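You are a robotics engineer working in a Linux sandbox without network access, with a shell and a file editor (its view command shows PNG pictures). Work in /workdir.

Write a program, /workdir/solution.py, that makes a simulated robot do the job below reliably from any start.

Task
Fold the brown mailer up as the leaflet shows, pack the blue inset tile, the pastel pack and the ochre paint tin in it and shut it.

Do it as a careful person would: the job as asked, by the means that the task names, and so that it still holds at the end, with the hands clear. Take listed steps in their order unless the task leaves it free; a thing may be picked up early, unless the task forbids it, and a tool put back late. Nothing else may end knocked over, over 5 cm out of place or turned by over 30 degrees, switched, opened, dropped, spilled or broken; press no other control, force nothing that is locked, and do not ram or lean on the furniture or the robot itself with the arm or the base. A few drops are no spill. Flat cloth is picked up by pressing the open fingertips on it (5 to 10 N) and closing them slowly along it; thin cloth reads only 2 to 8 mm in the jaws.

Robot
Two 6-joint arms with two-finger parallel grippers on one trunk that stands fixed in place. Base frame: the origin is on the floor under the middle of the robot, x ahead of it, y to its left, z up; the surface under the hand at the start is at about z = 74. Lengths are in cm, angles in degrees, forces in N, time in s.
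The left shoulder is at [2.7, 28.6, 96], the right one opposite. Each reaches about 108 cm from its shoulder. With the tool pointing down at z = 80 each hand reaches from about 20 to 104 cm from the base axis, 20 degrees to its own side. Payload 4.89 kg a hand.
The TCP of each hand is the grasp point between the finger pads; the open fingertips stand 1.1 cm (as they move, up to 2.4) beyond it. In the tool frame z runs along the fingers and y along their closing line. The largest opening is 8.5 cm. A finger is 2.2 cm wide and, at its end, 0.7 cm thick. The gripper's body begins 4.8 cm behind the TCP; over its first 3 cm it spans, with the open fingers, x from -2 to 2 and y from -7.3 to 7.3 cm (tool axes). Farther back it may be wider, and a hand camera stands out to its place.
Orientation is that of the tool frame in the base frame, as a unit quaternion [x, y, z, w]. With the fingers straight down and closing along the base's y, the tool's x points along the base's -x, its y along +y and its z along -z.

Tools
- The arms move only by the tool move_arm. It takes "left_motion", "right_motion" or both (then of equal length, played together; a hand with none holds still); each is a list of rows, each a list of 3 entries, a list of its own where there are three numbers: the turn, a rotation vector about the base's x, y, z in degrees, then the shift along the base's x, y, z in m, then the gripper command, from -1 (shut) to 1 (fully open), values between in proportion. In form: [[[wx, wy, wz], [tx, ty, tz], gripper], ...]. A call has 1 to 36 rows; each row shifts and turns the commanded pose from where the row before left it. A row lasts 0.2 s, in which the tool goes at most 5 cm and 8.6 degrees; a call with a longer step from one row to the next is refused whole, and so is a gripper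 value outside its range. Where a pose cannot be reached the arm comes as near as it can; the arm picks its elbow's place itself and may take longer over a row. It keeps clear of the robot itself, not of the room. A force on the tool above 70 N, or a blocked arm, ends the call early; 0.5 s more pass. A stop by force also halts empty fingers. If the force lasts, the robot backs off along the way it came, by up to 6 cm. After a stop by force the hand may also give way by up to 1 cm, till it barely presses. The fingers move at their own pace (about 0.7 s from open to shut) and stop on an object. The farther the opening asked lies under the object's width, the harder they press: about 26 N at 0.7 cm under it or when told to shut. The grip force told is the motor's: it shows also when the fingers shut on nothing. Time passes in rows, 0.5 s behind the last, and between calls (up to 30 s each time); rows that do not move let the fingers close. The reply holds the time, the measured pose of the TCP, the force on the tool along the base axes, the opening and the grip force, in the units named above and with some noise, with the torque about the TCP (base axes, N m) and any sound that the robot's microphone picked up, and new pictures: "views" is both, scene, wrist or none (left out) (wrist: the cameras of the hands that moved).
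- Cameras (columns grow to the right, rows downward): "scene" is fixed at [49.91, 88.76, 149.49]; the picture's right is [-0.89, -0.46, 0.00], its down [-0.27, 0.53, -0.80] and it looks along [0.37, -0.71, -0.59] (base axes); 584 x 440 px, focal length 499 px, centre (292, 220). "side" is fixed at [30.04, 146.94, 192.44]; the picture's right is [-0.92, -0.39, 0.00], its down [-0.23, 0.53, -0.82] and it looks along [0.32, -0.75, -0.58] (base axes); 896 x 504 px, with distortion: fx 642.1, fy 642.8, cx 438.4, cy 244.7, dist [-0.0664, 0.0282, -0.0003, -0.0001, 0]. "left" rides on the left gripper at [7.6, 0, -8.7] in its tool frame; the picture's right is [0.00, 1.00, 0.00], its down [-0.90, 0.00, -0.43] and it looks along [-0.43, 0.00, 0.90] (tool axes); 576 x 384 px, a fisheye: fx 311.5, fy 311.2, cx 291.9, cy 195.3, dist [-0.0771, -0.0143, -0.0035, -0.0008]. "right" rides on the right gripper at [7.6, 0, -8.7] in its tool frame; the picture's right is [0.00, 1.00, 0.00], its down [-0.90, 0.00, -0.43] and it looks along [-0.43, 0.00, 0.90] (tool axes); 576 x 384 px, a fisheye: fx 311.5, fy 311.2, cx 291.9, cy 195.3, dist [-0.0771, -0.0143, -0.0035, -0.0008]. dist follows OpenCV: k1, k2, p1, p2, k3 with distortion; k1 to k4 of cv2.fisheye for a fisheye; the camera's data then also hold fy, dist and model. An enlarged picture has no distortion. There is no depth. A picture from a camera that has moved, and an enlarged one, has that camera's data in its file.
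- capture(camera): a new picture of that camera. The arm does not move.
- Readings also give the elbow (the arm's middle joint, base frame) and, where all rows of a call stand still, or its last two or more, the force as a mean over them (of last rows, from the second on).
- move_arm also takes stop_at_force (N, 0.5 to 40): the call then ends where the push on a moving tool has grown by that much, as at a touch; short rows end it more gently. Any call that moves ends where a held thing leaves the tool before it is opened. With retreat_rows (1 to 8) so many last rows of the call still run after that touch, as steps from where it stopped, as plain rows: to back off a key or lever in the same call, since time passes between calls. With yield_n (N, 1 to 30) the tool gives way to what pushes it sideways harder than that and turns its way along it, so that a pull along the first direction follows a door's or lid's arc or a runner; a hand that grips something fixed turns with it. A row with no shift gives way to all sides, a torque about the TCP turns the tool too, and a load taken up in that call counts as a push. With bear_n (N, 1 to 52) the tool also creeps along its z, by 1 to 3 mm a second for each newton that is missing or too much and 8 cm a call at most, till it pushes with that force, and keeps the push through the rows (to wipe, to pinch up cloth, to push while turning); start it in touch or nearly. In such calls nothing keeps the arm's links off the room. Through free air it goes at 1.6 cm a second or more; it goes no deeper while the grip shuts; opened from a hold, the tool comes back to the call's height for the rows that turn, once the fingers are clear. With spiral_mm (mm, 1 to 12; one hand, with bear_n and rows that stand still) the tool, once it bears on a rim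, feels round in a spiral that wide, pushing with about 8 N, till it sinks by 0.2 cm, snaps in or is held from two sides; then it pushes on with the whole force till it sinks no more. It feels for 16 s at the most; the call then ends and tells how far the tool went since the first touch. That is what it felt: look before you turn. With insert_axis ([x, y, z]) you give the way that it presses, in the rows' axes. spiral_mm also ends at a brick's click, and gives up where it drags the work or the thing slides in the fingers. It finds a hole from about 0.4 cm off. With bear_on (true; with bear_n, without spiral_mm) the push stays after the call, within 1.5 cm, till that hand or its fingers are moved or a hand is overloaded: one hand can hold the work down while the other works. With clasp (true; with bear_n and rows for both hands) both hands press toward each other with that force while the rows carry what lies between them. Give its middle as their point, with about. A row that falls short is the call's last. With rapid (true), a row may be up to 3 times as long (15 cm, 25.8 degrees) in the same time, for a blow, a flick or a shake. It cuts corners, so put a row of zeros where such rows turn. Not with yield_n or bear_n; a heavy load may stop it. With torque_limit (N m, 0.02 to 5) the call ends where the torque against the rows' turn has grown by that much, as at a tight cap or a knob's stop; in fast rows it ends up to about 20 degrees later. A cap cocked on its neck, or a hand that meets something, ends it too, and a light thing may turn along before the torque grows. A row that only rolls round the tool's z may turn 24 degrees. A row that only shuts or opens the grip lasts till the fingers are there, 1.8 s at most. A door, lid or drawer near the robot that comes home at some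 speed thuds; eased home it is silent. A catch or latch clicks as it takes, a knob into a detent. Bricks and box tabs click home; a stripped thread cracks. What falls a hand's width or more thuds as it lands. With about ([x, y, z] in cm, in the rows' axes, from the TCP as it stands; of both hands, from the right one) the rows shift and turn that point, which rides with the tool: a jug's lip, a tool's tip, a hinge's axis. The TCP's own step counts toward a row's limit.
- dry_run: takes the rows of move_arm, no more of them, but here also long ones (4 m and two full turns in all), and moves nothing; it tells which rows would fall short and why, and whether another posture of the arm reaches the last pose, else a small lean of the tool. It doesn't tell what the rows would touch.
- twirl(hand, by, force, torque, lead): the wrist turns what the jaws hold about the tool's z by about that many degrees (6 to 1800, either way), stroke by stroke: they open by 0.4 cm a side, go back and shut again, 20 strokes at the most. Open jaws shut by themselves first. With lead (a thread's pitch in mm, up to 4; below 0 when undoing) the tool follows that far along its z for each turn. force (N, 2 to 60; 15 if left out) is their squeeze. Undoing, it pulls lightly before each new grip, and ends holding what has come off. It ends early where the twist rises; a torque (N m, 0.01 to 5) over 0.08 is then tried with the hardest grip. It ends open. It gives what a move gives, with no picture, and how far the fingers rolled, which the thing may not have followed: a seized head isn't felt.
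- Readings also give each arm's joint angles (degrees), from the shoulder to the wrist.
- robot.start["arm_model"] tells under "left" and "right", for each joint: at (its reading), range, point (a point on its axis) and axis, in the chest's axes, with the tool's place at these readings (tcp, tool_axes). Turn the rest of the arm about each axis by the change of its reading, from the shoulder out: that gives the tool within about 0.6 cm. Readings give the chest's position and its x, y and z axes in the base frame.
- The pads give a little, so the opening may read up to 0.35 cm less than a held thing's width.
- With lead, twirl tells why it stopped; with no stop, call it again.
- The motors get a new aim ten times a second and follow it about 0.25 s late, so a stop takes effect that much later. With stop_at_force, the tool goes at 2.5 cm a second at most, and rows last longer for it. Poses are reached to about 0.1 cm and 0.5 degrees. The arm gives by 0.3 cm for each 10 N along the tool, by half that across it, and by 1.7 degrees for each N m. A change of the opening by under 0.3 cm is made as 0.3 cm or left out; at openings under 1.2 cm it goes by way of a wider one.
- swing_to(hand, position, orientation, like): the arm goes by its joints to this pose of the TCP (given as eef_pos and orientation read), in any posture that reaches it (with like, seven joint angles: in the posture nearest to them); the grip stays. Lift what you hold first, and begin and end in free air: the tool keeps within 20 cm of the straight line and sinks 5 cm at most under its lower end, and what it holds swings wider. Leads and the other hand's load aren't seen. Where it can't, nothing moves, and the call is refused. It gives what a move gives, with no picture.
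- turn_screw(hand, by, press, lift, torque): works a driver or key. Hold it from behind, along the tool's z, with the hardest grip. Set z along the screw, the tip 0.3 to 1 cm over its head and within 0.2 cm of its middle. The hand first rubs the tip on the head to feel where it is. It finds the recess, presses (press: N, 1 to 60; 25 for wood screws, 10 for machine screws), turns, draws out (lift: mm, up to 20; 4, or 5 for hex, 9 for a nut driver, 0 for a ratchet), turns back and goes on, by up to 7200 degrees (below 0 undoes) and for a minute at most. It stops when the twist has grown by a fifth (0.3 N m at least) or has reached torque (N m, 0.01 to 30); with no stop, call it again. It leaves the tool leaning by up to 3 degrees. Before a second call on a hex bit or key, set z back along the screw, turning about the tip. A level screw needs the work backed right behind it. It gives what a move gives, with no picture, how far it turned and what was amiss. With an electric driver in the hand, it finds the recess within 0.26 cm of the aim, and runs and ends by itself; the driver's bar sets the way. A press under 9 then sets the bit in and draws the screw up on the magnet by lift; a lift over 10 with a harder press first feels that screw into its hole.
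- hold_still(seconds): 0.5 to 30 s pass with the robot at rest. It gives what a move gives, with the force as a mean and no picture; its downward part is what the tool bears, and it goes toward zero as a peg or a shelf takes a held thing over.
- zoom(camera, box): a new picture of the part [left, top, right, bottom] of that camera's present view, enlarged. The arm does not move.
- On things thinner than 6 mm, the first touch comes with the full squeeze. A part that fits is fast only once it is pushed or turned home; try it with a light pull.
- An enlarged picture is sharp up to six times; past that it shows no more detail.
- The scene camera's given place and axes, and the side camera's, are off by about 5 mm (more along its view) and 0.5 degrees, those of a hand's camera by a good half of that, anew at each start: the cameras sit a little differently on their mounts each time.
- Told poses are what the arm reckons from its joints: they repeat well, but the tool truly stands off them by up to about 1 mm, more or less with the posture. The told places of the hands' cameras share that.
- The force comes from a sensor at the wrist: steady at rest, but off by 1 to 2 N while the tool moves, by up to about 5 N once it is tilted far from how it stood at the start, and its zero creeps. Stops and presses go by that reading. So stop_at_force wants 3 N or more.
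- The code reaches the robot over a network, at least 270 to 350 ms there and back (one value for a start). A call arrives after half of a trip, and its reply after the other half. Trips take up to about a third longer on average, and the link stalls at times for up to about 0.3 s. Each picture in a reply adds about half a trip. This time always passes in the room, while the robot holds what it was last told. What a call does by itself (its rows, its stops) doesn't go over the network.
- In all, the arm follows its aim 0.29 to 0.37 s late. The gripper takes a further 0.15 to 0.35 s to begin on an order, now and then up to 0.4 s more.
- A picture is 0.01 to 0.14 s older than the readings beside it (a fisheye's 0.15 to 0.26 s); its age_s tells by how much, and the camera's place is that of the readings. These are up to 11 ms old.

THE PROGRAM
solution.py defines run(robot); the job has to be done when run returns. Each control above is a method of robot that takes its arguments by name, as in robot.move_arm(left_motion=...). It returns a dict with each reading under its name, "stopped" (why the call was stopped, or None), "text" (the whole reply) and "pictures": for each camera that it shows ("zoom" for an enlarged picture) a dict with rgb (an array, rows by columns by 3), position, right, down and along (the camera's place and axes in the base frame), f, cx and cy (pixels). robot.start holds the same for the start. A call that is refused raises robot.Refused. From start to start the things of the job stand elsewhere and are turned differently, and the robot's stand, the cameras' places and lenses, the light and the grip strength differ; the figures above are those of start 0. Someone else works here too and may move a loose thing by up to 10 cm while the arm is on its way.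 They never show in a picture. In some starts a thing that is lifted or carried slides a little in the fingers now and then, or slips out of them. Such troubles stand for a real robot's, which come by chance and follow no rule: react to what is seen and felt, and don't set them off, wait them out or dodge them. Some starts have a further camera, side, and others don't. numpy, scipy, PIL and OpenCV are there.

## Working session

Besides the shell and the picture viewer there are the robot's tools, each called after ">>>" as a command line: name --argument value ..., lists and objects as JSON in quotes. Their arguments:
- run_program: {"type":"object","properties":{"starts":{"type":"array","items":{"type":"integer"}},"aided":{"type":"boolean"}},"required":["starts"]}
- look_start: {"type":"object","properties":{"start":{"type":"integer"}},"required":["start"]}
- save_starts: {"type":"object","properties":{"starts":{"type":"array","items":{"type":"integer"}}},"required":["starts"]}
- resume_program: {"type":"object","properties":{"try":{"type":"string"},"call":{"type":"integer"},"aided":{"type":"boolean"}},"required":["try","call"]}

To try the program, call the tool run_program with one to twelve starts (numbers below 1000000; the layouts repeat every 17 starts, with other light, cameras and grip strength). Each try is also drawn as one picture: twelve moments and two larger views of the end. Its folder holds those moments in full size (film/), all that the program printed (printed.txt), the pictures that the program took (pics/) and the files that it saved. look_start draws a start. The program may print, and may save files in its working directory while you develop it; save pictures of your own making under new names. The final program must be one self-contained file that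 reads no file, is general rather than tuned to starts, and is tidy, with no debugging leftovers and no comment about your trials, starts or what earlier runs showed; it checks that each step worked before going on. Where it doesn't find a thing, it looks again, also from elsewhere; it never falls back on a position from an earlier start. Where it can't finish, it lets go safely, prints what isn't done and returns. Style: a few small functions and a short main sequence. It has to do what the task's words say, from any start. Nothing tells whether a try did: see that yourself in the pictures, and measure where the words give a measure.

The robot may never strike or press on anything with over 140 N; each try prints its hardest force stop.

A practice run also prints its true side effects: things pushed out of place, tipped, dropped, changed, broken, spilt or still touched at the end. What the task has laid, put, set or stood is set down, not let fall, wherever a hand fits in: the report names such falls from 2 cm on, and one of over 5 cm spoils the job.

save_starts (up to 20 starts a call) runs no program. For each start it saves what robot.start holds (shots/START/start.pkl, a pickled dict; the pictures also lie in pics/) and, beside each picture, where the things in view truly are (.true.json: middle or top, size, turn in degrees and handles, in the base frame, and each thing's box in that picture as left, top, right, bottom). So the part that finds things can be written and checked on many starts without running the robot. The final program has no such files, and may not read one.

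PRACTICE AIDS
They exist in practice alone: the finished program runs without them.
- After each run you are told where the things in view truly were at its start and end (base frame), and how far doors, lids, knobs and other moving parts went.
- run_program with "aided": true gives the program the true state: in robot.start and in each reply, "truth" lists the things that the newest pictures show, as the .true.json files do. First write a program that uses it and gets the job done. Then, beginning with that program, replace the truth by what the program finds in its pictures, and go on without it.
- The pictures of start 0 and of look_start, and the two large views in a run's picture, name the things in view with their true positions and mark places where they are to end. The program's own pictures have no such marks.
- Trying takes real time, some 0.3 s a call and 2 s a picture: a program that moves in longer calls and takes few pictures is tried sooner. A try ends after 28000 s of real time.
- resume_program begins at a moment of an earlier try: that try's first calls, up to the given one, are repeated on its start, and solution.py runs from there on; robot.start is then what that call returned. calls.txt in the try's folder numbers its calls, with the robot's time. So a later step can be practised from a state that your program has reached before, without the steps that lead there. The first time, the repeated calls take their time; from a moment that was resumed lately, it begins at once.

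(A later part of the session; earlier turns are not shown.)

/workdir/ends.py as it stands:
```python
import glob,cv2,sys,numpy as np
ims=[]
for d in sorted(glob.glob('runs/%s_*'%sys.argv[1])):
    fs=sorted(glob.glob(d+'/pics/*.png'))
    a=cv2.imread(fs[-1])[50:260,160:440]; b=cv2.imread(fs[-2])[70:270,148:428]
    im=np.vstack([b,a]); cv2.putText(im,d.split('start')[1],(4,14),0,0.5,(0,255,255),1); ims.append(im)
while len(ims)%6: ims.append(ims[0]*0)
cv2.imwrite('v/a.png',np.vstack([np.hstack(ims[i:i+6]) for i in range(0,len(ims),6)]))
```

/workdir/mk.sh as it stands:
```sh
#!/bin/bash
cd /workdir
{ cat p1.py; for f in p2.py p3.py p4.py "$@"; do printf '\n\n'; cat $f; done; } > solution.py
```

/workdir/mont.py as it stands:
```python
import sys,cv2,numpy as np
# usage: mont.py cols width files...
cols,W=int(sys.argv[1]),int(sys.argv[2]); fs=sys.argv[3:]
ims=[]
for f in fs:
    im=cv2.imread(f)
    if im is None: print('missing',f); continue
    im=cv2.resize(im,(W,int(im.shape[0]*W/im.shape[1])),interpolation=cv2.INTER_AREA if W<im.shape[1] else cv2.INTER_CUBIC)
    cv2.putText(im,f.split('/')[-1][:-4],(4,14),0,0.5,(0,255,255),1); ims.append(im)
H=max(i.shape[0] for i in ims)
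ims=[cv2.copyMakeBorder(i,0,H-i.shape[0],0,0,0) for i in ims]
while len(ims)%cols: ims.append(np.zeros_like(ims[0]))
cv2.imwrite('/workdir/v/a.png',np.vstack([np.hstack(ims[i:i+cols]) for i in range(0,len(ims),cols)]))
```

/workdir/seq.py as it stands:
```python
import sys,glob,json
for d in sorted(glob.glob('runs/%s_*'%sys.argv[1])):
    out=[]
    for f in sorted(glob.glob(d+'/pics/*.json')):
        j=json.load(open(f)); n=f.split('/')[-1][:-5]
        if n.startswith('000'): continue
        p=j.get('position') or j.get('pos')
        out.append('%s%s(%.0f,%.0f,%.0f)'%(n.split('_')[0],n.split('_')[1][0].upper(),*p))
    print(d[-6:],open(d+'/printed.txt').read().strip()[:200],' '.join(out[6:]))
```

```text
truly, parts that move: brown mailer left front ear turns from 90 (shut) to 0 (open) degrees: -0 at the start, -5.6 to 161.9 on the way, 89.6 at the end; brown mailer front wall turns from 90 (shut) to 0 (open) degrees: 0 at the start, 0 to 137.5 on the way, 89.6 at the end; brown mailer right inner wall turns from 90 (shut) to 0 (open) degrees: 0 at the start, 0 to 109.7 on the way, 87.3 at the end; brown mailer right wall top turns from 90 (shut) to 0 (open) degrees: 0 at the start, -0.2 to 99.4 on the way, 92 at the end; brown mailer right front ear turns from 90 (shut) to 0 (open) degrees: -0 at the start, -5.6 to 159.4 on the way, 89.6 at the end; brown mailer right outer wall turns from 90 (shut) to 0 (open) degrees: 0 at the start, 0 to 90.4 on the way, 89.6 at the end; brown mailer left outer wall turns from 90 (shut) to 0 (open) degrees: 0 at the start, 0 to 90.4 on the way, 89.6 at the end; brown mailer left wall top turns from 90 (shut) to 0 (open) degrees: 0 at the start, -0.2 to 99.2 on the way, 88.3 at the end

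start 93712: the program ran to its end; ended at 835 s after 337 calls; force stops 0; side effects: none; picture: runs/076_start93712/film.png
truly, at the start (base frame, cm): brown mailer middle [76.0, -4.8, 74.1], turned -123.0 degrees; blue inset tile middle [83.1, 29.7, 74.8], turned -57.0 degrees; brown mailer inside top [76.3, -5.0, 74.3], turned -123.0 degrees; pastel pack middle [75.2, -38.2, 74.8], turned 5.0 degrees; ochre paint tin middle [84.0, -33.4, 74.8], turned -88.0 degrees; brown mailer right inner wall middle [64.9, -21.9, 74.1], turned to 0.0 degrees (shut 90.0, open 0.0); brown mailer left front ear middle [75.1, 11.1, 74.1], turned to -0.0 degrees (shut 90.0, open 0.0); brown mailer front wall middle [68.0, 0.4, 74.1], turned to 0.0 degrees (shut 90.0, open 0.0); brown mailer right wall top middle [66.7, -19.0, 74.1], turned to 0.0 degrees (shut 90.0, open 0.0); brown mailer right outer wall middle [68.6, -16.1, 74.1], turned to 0.0 degrees (shut 90.0, open 0.0); brown mailer right back ear middle [76.9, -20.7, 74.1], turned to 0.0 degrees (shut 90.0, open 0.0); brown mailer right front ear middle [61.1, -10.4, 74.1], turned to -0.0 degrees (shut 90.0, open 0.0); brown mailer left outer wall middle [83.3, 6.6, 74.1], turned to 0.0 degrees (shut 90.0, open 0.0); brown mailer right lid wing middle [85.7, -24.8, 74.1], turned to 0.0 degrees (shut 90.0, open 0.0); brown mailer left wall top middle [85.2, 9.5, 74.1], turned to 0.0 degrees (shut 90.0, open 0.0); brown mailer left inner wall middle [87.1, 12.4, 74.1], turned to 0.0 degrees (shut 90.0, open 0.0)
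truly, at the end (base frame, cm): brown mailer middle [67.9, -4.5, 74.1], turned -91.0 degrees; blue inset tile middle [65.4, -1.4, 75.1], turned -91.0 degrees; brown mailer inside top [68.3, -4.5, 74.3], turned -91.0 degrees; ochre paint tin middle [71.0, -1.6, 75.1], turned -105.0 degrees; brown mailer right wall top middle [67.7, -14.6, 80.5], turned to 90.2 degrees (shut 90.0, open 0.0); brown mailer left wall top middle [68.1, 5.5, 80.5], turned to 90.4 degrees (shut 90.0, open 0.0); brown mailer right outer wall middle [67.7, -14.9, 77.3], turned to 89.6 degrees (shut 90.0, open 0.0); brown mailer left outer wall middle [68.1, 5.8, 77.3], turned to 89.6 degrees (shut 90.0, open 0.0); brown mailer right front ear middle [64.1, -14.5, 77.2], turned to 89.6 degrees (shut 90.0, open 0.0); brown mailer left front ear middle [64.5, 5.5, 77.2], turned to 89.6 degrees (shut 90.0, open 0.0); brown mailer right inner wall middle [67.7, -14.2, 77.3], turned to 89.1 degrees (shut 90.0, open 0.0); brown mailer right lid wing middle [67.7, -13.6, 77.9], turned to 93.2 degrees (shut 90.0, open 0.0); brown mailer left inner wall middle [68.1, 5.1, 77.3], turned to 88.9 degrees (shut 90.0, open 0.0); brown mailer left lid wing middle [68.1, 4.5, 77.9], turned to 93.1 degrees (shut 90.0, open 0.0); brown mailer right back ear middle [71.2, -14.6, 77.1], turned to 89.6 degrees (shut 90.0, open 0.0); brown mailer left back ear middle [71.6, 5.4, 77.1], turned to 89.6 degrees (shut 90.0, open 0.0)
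truly, parts that move: brown mailer right inner wall turns from 90 (shut) to 0 (open) degrees: 0 at the start, 0 to 109.9 on the way, 89.1 at the end; brown mailer left front ear turns from 90 (shut) to 0 (open) degrees: -0 at the start, -9.2 to 166.1 on the way, 89.6 at the end; brown mailer front wall turns from 90 (shut) to 0 (open) degrees: 0 at the start, 0 to 139.3 on the way, 89.3 at the end; brown mailer right wall top turns from 90 (shut) to 0 (open) degrees: 0 at the start, -0.2 to 99.5 on the way, 90.2 at the end; brown mailer right outer wall turns from 90 (shut) to 0 (open) degrees: 0 at the start, 0 to 90.4 on the way, 89.6 at the end; brown mailer right back ear turns from 90 (shut) to 0 (open) degrees: 0 at the start, -46.7 to 150.6 on the way, 89.6 at the end; brown mailer right front ear turns from 90 (shut) to 0 (open) degrees: -0 at the start, -9.2 to 155.4 on the way, 89.6 at the end; brown mailer left outer wall turns from 90 (shut) to 0 (open) degrees: 0 at the start, 0 to 90.4 on the way, 89.6 at the end
```

```bash
cd /workdir && python3 seq.py 076 | sed -E 's/[0-9]+[LR]\(66,-?22,11[23]\) //g; s/,[0-9]+\)/)/g' ; cat runs/076_*/printed.txt; python3 ends.py 076
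```

```text
t93701  013R(80,-34) 015R(83,-34) 028R(62,-34) 030R(63,-34) 151L(59,17) 167L(60,19) 207R(60,-27) 230R(71,-39) 232R(73,-36) 245R(59,-6) 248L(76,39) 250L(76,39) 252L(79,33) 265L(59,-2) 268R(62,-39) 271R(63,-39) 284R(59,-6) 356L(64,20)
t93702  013R(59,-28) 015R(62,-28) 028R(59,-36) 030R(60,-35) 044L(70,26) 046L(71,26) 183L(58,17) 199L(59,18) 238R(60,-27) 262R(69,-38) 264R(72,-37) 277R(59,-6) 280L(72,33) 282L(72,33) 295L(58,-2) 297L(56,-2) 300R(58,-44) 302R(60,-43) 304R(61,-51) 317R(59,-6) 389L(63,21)
t93703  013R(81,-28) 015R(84,-27) 028R(59,-39) 030R(60,-39) 160L(59,17) 176L(60,18) 215R(60,-27) 238R(71,-46) 240R(73,-46) 253R(59,-6) 256L(68,29) 258L(68,28) 262L(59,-2) 269L(72,36) 271L(72,36) 284L(59,-2) 287R(65,-54) 289R(66,-53) 302R(59,-6) 374L(64,21)
t93704  013R(62,-36) 015R(65,-35) 028R(57,-32) 030R(59,-31) 044L(76,31) 046L(76,31) 157L(58,17) 173L(59,18) 212R(61,-27) 236R(66,-39) 238R(69,-38) 251R(59,-7) 254L(75,41) 256L(75,41) 269L(59,-3) 272R(57,-45) 274R(59,-44) 287R(59,-7) 360L(64,20)
t93705  013R(76,-28) 015R(80,-28) 028R(60,-29) 030R(61,-29) 143L(59,17) 159L(60,18) 199R(60,-27) 222R(71,-36) 224R(73,-32) 238R(59,-6) 241L(73,32) 243L(73,32) 256L(59,-2) 259R(60,-39) 261R(61,-40) 274R(59,-6) 346L(64,20)
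t93706  013L(57,22) 015L(58,22) 029L(58,24) 032L(58,24) 161L(59,17) 178L(61,18) 217R(60,-27) 241R(69,-35) 243R(72,-34) 245R(75,-27) 258R(59,-6) 261L(65,40) 263L(65,39) 276L(60,-2) 279R(64,-33) 281R(65,-33) 294R(60,-6) 366L(65,21)
t93707  013R(74,-38) 015R(77,-38) 028R(56,-34) 030R(58,-34) 151L(58,17) 167L(59,18) 206R(60,-27) 229R(70,-44) 231R(73,-43) 244R(58,-7) 247L(68,39) 249L(68,39) 262L(58,-3) 266R(56,-45) 268R(58,-44) 281R(58,-7) 353L(63,20)
t93708  013R(63,-30) 015R(65,-30) 147L(59,17) 163L(60,19) 203R(59,-27) 226R(63,-39) 228R(67,-39) 241R(59,-6) 244L(64,41) 246L(64,40) 259L(59,-2) 262R(56,-43) 264R(58,-43) 277R(59,-6) 325L(64,21) 355L(64,20)
t93709  013R(72,-28) 015R(74,-27) 028R(59,-28) 030R(60,-28) 043L(82,31) 046L(82,31) 156L(59,17) 172L(60,18) 211R(60,-27) 234R(70,-36) 236R(74,-36) 249R(59,-6) 252L(81,40) 254L(81,40) 267L(59,-3) 270R(58,-35) 272R(60,-36) 285R(59,-7) 358L(64,20)
t93710  013R(81,-23) 015R(84,-22) 028R(64,-29) 030R(65,-29) 151L(59,17) 167L(59,18) 206R(61,-27) 229R(70,-43) 231R(73,-43) 244R(59,-6) 247L(73,29) 249L(73,29) 262L(59,-2) 265R(65,-38) 267R(66,-39) 280R(59,-6) 353L(63,20)
t93711  013R(79,-35) 015R(82,-34) 028R(63,-36) 030R(65,-36) 169L(59,17) 185L(60,19) 224R(59,-27) 247R(70,-48) 249R(73,-45) 262R(58,-6) 265L(69,28) 267L(69,28) 280L(59,-2) 283R(63,-42) 285R(64,-42) 298R(58,-6) 370L(64,21)
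t93712  013R(70,-37) 015R(73,-37) 059R(64,-40) 061R(65,-39) 187L(59,17) 203L(60,18) 241R(60,-27) 264R(71,-50) 266R(74,-49) 279R(59,-6) 282L(76,26) 284L(77,26) 297L(59,-2) 300R(63,-42) 302R(64,-42) 315R(59,-6) 387L(65,20)
```

View /workdir/v/a.png

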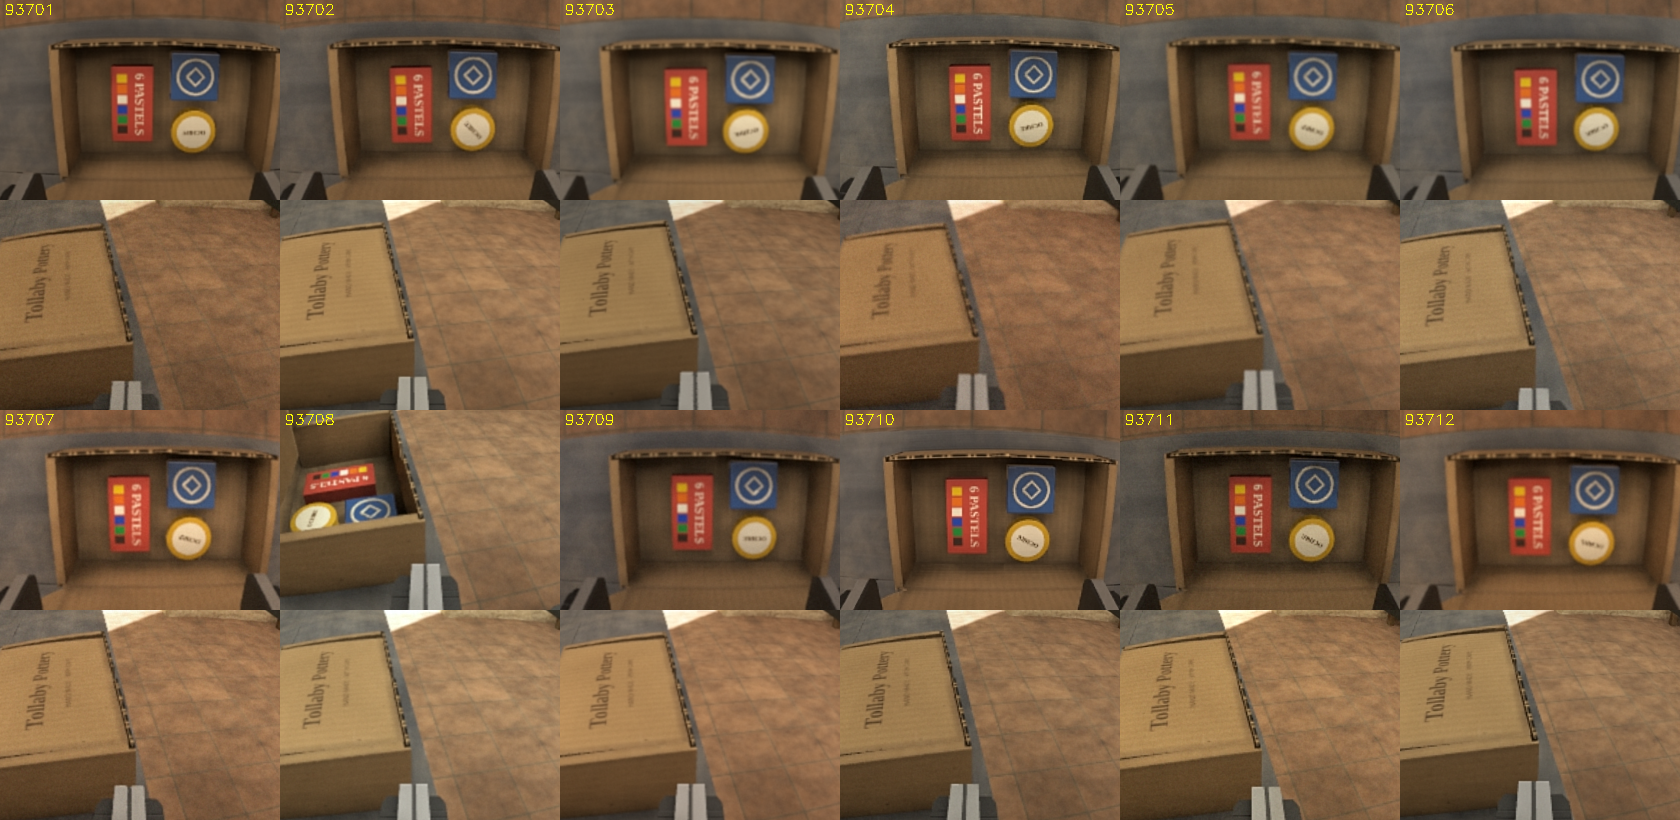

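```bash
cd /workdir && grep -n capture runs/076_start93708/calls.txt | tail -3; sed -n '272,286p' runs/076_start93708/calls.txt; echo; grep capture runs/076_start93703/calls.txt | tail -14 | tr '\n' ';'; echo; sed -n '205,226p' runs/076_start93703/calls.txt | tr '\n' ';'; echo; sed -n '9,30p' runs/076_start93706/calls.txt | tr '\n' ';'; ls runs/076_start93706/pics/*.png | head -22 | xargs -n1 basename | tr '\n' ' '; python3 mont.py 4 400 runs/076_start93703/pics/{256,258,262,271}_left.png runs/076_start93706/pics/{013,015,029,032}_left.png; cp solution.py /tmp/clean.py; cmp solution.py old/good_076.py
```

```text
234:234 549.5 s capture
278:278 693.1 s capture
305:305 784.2 s capture
272 681.0 s move_arm
273 683.6 s move_arm
274 687.9 s move_arm
275 689.7 s move_arm
276 690.9 s move_arm
277 692.7 s move_arm
278 693.1 s capture
279 695.4 s move_arm
280 697.1 s move_arm
281 698.3 s move_arm
282 703.9 s move_arm
283 706.0 s move_arm
284 707.3 s move_arm
285 713.4 s move_arm
286 721.4 s hold_still

200 472.9 s capture;212 500.5 s capture;215 505.6 s capture;217 507.7 s capture;221 514.5 s capture;223 517.6 s capture;224 518.1 s capture;227 523.8 s capture;229 526.0 s capture;241 552.9 s capture;244 558.1 s capture;246 560.4 s capture;258 586.3 s capture;324 814.0 s capture;
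205 482.1 s move_arm;206 488.7 s move_arm;207 491.3 s move_arm;208 492.9 s move_arm;209 495.2 s move_arm;210 498.1 s move_arm;211 500.1 s move_arm;212 500.5 s capture;213 503.4 s move_arm;214 505.2 s move_arm;215 505.6 s capture;216 507.4 s move_arm;217 507.7 s capture;218 509.5 s move_arm;219 512.1 s move_arm;220 514.1 s move_arm;221 514.5 s capture;222 517.2 s move_arm;223 517.6 s capture;224 518.1 s capture;225 521.2 s move_arm;226 523.5 s move_arm;
9 11.0 s capture;10 14.4 s move_arm;11 14.8 s capture;12 16.8 s move_arm;13 17.1 s capture;14 19.3 s move_arm;15 21.3 s move_arm;16 23.6 s move_arm;17 24.9 s move_arm;18 26.8 s move_arm;19 29.1 s move_arm;20 31.7 s move_arm;21 32.0 s capture;22 32.6 s capture;23 34.8 s move_arm;24 35.2 s capture;25 37.0 s move_arm;26 37.4 s capture;27 39.5 s move_arm;28 41.6 s move_arm;29 44.2 s move_arm;30 45.4 s move_arm;000_left.png 000_right.png 000_scene.png 000_side.png 002_left.png 003_right.png 006_left.png 007_right.png 009_left.png 010_right.png 013_left.png 015_left.png 025_left.png 027_right.png 029_left.png 032_left.png 051_left.png 052_right.png 061_left.png 062_right.png 071_left.png 072_right.png 
```

View /workdir/v/a.png

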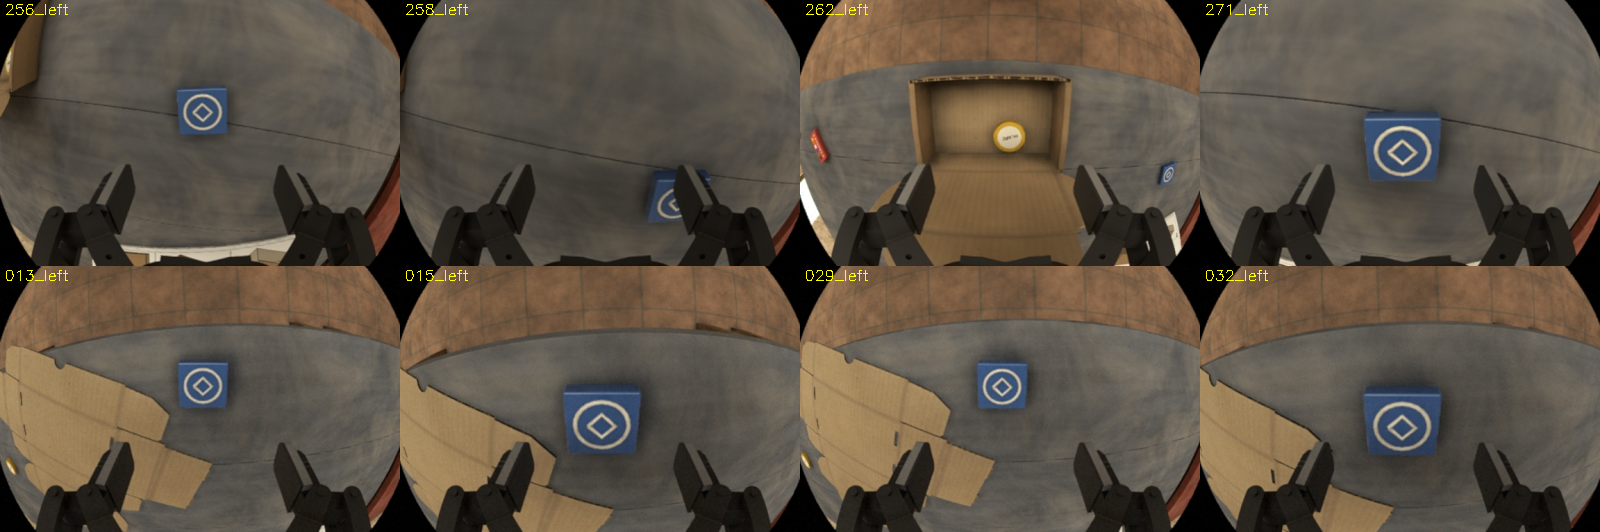

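```bash
cd /workdir && cat > t6.py <<'E'
def run(robot):
    print('\n'.join(l for l in robot.start['text'].split('\n') if not l.startswith(('right','chest'))))
    print(robot.hold_still(seconds=1)['left_ft_force'])
E
./mk.sh t6.py
```

```text
(no output)
```

>>> resume_program --try "076_start93708" --call 276

```text
start 93708: the program ran to its end; ended at 693 s after 1 calls; force stops 0; side effects: order box left side is still touched; picture: runs/077_start93708/film.png
truly, at the start (base frame, cm): brown mailer middle [72.4, -5.1, 74.1], turned -118.0 degrees; blue inset tile middle [69.0, 34.3, 74.8], turned -54.0 degrees; brown mailer inside top [72.8, -5.3, 74.3], turned -118.0 degrees; pastel pack middle [74.9, -29.6, 74.8], turned 2.0 degrees; ochre paint tin middle [78.8, -36.8, 74.8], turned -93.0 degrees; brown mailer left front ear middle [70.2, 10.7, 74.1], turned to -0.0 degrees (shut 90.0, open 0.0); brown mailer right inner wall middle [62.8, -23.1, 74.1], turned to 0.0 degrees (shut 90.0, open 0.0); brown mailer right wall top middle [64.4, -20.1, 74.1], turned to 0.0 degrees (shut 90.0, open 0.0); brown mailer right back ear middle [74.6, -20.9, 74.1], turned to 0.0 degrees (shut 90.0, open 0.0); brown mailer front wall middle [64.0, -0.6, 74.1], turned to 0.0 degrees (shut 90.0, open 0.0); brown mailer right outer wall middle [66.0, -17.0, 74.1], turned to 0.0 degrees (shut 90.0, open 0.0); brown mailer right lid wing middle [83.8, -24.3, 74.1], turned to 0.0 degrees (shut 90.0, open 0.0); brown mailer left outer wall middle [78.8, 6.8, 74.1], turned to 0.0 degrees (shut 90.0, open 0.0); brown mailer left wall top middle [80.5, 9.9, 74.1], turned to 0.0 degrees (shut 90.0, open 0.0); brown mailer right front ear middle [58.0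, -12.0, 74.1], turned to -0.0 degrees (shut 90.0, open 0.0); brown mailer left inner wall middle [82.1, 12.9, 74.1], turned to 0.0 degrees (shut 90.0, open 0.0)
truly, at the end (base frame, cm): brown mailer middle [67.7, -4.7, 74.1], turned -90.0 degrees; blue inset tile middle [65.0, -1.6, 75.1], turned 0.0 degrees; brown mailer inside top [68.1, -4.7, 74.3], turned -90.0 degrees; pastel pack middle [68.2, -7.9, 75.1], turned 0.0 degrees; ochre paint tin middle [70.7, -1.7, 75.1], turned -103.0 degrees; brown mailer left wall top middle [67.7, 5.3, 80.5], turned to 88.2 degrees (shut 90.0, open 0.0); brown mailer left outer wall middle [67.7, 5.6, 77.3], turned to 89.6 degrees (shut 90.0, open 0.0); brown mailer left inner wall middle [67.7, 4.9, 77.4], turned to 91.1 degrees (shut 90.0, open 0.0); brown mailer left back ear middle [71.3, 5.3, 77.2], turned to 89.6 degrees (shut 90.0, open 0.0); brown mailer left front ear middle [64.2, 5.3, 77.2], turned to 89.6 degrees (shut 90.0, open 0.0); brown mailer left lid wing middle [71.8, 4.3, 86.8], turned to 94.3 degrees (shut 90.0, open 0.0); brown mailer back wall middle [74.1, -4.7, 77.3], turned to 90.2 degrees (shut 90.0, open 0.0); brown mailer front wall middle [61.3, -4.7, 77.3], turned to 89.8 degrees (shut 90.0, open 0.0); brown mailer lid middle [74.2, -4.7, 86.7], turned to -0.9 degrees (shut 90.0, open 0.0); brown mailer tuck flap middle [74.3, -4.7, 95.7], turned to -0.0 degrees (shut 90.0, open 0.0); brown mailer right lid wing middle [71.8, -13.8, 86.9], turned to 92.9 degrees (shut 90.0, open 0.0)
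truly, parts that move: brown mailer left front ear turns from 90 (shut) to 0 (open) degrees: -0 at the start, -5.3 to 161.8 on the way, 89.6 at the end; brown mailer right inner wall turns from 90 (shut) to 0 (open) degrees: 0 at the start, 0 to 109.8 on the way, 87.8 at the end; brown mailer right wall top turns from 90 (shut) to 0 (open) degrees: 0 at the start, -0.2 to 99.4 on the way, 91.6 at the end; brown mailer right back ear turns from 90 (shut) to 0 (open) degrees: 0 at the start, -51.8 to 149.4 on the way, 89.6 at the end; brown mailer front wall turns from 90 (shut) to 0 (open) degrees: 0 at the start, 0 to 137.4 on the way, 89.8 at the end; brown mailer right outer wall turns from 90 (shut) to 0 (open) degrees: 0 at the start, 0 to 90.4 on the way, 89.6 at the end; brown mailer right lid wing turns from 90 (shut) to 0 (open) degrees: 0 at the start, -29.9 to 156.9 on the way, 92.9 at the end; brown mailer left outer wall turns from 90 (shut) to 0 (open) degrees: 0 at the start, 0 to 90.4 on the way, 89.6 at the end
t: 690.9
left_eef_pos: [68.03, 8.13, 81.02]
left_orientation: [-0.463, 0.622, -0.379, -0.505]
left_ft_force: [-1.8, 2.8, -1.6]
left_ft_torque: [-0.39, 0.13, 0.36]
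left_gripper_width: 0.0
left_grasp_force: 32.0
left_joint angles: [-1.9, 53.7, 0.0, 79.5, 76.7, 21.6, 31.3]
left_elbow: [40.32, 42.39, 121.1]
left joints allow a turn about the tool's z of: [200.0, -140.0]
[-1.3, 3.0, -1.9]
```

>>> resume_program --try "076_start93706" --call 18

```text
start 93706: the program ran to its end; ended at 29 s after 1 calls; force stops 0; side effects: none; picture: runs/078_start93706/film.png
truly, at the start (base frame, cm): brown mailer middle [72.3, -1.5, 74.1], turned -114.0 degrees; blue inset tile middle [65.0, 21.6, 74.8], turned -93.0 degrees; brown mailer inside top [72.6, -1.6, 74.3], turned -114.0 degrees; pastel pack middle [73.8, -38.6, 74.8], turned -32.0 degrees; ochre paint tin middle [83.9, -31.4, 74.8], turned -53.0 degrees; brown mailer right inner wall middle [64.0, -20.1, 74.1], turned to 0.0 degrees (shut 90.0, open 0.0); brown mailer left front ear middle [68.9, 14.1, 74.1], turned to -0.0 degrees (shut 90.0, open 0.0); brown mailer front wall middle [63.6, 2.4, 74.1], turned to 0.0 degrees (shut 90.0, open 0.0); brown mailer right wall top middle [65.4, -17.0, 74.1], turned to 0.0 degrees (shut 90.0, open 0.0); brown mailer right outer wall middle [66.8, -13.8, 74.1], turned to 0.0 degrees (shut 90.0, open 0.0); brown mailer right front ear middle [58.5, -9.4, 74.1], turned to -0.0 degrees (shut 90.0, open 0.0); brown mailer left outer wall middle [77.8, 10.9, 74.1], turned to 0.0 degrees (shut 90.0, open 0.0); brown mailer left wall top middle [79.2, 14.0, 74.1], turned to 0.0 degrees (shut 90.0, open 0.0); brown mailer right back ear middle [75.7, -17.1, 74.1], turned to 0.0 degrees (shut 90.0, open 0.0); brown mailer left inner wall middle [80.6, 17.2, 74.1], turned to 0.0 degrees (shut 90.0, open 0.0)
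truly, at the end (base frame, cm): brown mailer middle [72.3, -1.5, 74.1], turned -114.0 degrees; blue inset tile middle [65.6, 23.6, 74.8], turned -93.0 degrees; brown mailer inside top [72.6, -1.6, 74.3], turned -114.0 degrees; pastel pack middle [73.8, -38.6, 74.8], turned -32.0 degrees; ochre paint tin middle [83.9, -31.4, 74.8], turned -53.0 degrees; brown mailer left front ear middle [68.9, 14.1, 74.1], turned to -0.0 degrees (shut 90.0, open 0.0); brown mailer left inner wall middle [80.6, 17.2, 74.1], turned to 0.0 degrees (shut 90.0, open 0.0); brown mailer left wall top middle [79.2, 14.0, 74.1], turned to 0.0 degrees (shut 90.0, open 0.0); brown mailer left outer wall middle [77.8, 10.9, 74.1], turned to 0.0 degrees (shut 90.0, open 0.0); brown mailer front wall middle [63.6, 2.4, 74.1], turned to 0.0 degrees (shut 90.0, open 0.0); brown mailer left back ear middle [86.1, 6.5, 74.1], turned to 0.0 degrees (shut 90.0, open 0.0); brown mailer right back ear middle [75.7, -17.1, 74.1], turned to 0.0 degrees (shut 90.0, open 0.0); brown mailer right inner wall middle [64.0, -20.1, 74.1], turned to 0.0 degrees (shut 90.0, open 0.0); brown mailer right wall top middle [65.4, -17.0, 74.1], turned to 0.0 degrees (shut 90.0, open 0.0); brown mailer right outer wall middle [66.8, -13.8, 74.1], turned to 0.0 degrees (shut 90.0, open 0.0); brown mailer right lid wing middle [85.0, -19.8, 74.1], turned to 0.0 degrees (shut 90.0, open 0.0)
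truly, parts that move: brown mailer right inner wall turns from 90 (shut) to 0 (open) degrees: 0 at the start, 0 to 0 on the way, 0 at the end; brown mailer left front ear turns from 90 (shut) to 0 (open) degrees: -0 at the start, -0 to -0 on the way, -0 at the end; brown mailer front wall turns from 90 (shut) to 0 (open) degrees: 0 at the start, 0 to 0 on the way, 0 at the end; brown mailer right wall top turns from 90 (shut) to 0 (open) degrees: 0 at the start, 0 to 0 on the way, 0 at the end; brown mailer right outer wall turns from 90 (shut) to 0 (open) degrees: 0 at the start, 0 to 0 on the way, 0 at the end; brown mailer right front ear turns from 90 (shut) to 0 (open) degrees: -0 at the start, -0 to -0 on the way, -0 at the end; brown mailer left outer wall turns from 90 (shut) to 0 (open) degrees: 0 at the start, 0 to 0 on the way, 0 at the end; brown mailer left wall top turns from 90 (shut) to 0 (open) degrees: 0 at the start, 0 to 0 on the way, 0 at the end
t: 26.8
left_eef_pos: [67.73, 27.7, 79.08]
left_orientation: [0.023, 1.0, -0.001, -0.002]
left_ft_force: [-0.6, -1.0, 0.1]
left_ft_torque: [0.16, -0.1, 0.02]
left_gripper_width: 2.68
left_grasp_force: 2.0
left_joint angles: [0.8, 34.7, 0.0, 100.1, 134.6, 89.9, -1.8]
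left_elbow: [30.2, 41.0, 130.89]
left joints allow a turn about the tool's z of: [170.0, -170.0]
stopped in row 6 (left hand): the held thing left the tool; the commanded pose is now the measured one
[-0.6, -1.4, 0.3]
```

```bash
cd /workdir && ./mk.sh && cmp solution.py old/good_076.py && echo same
```

```text
same
```

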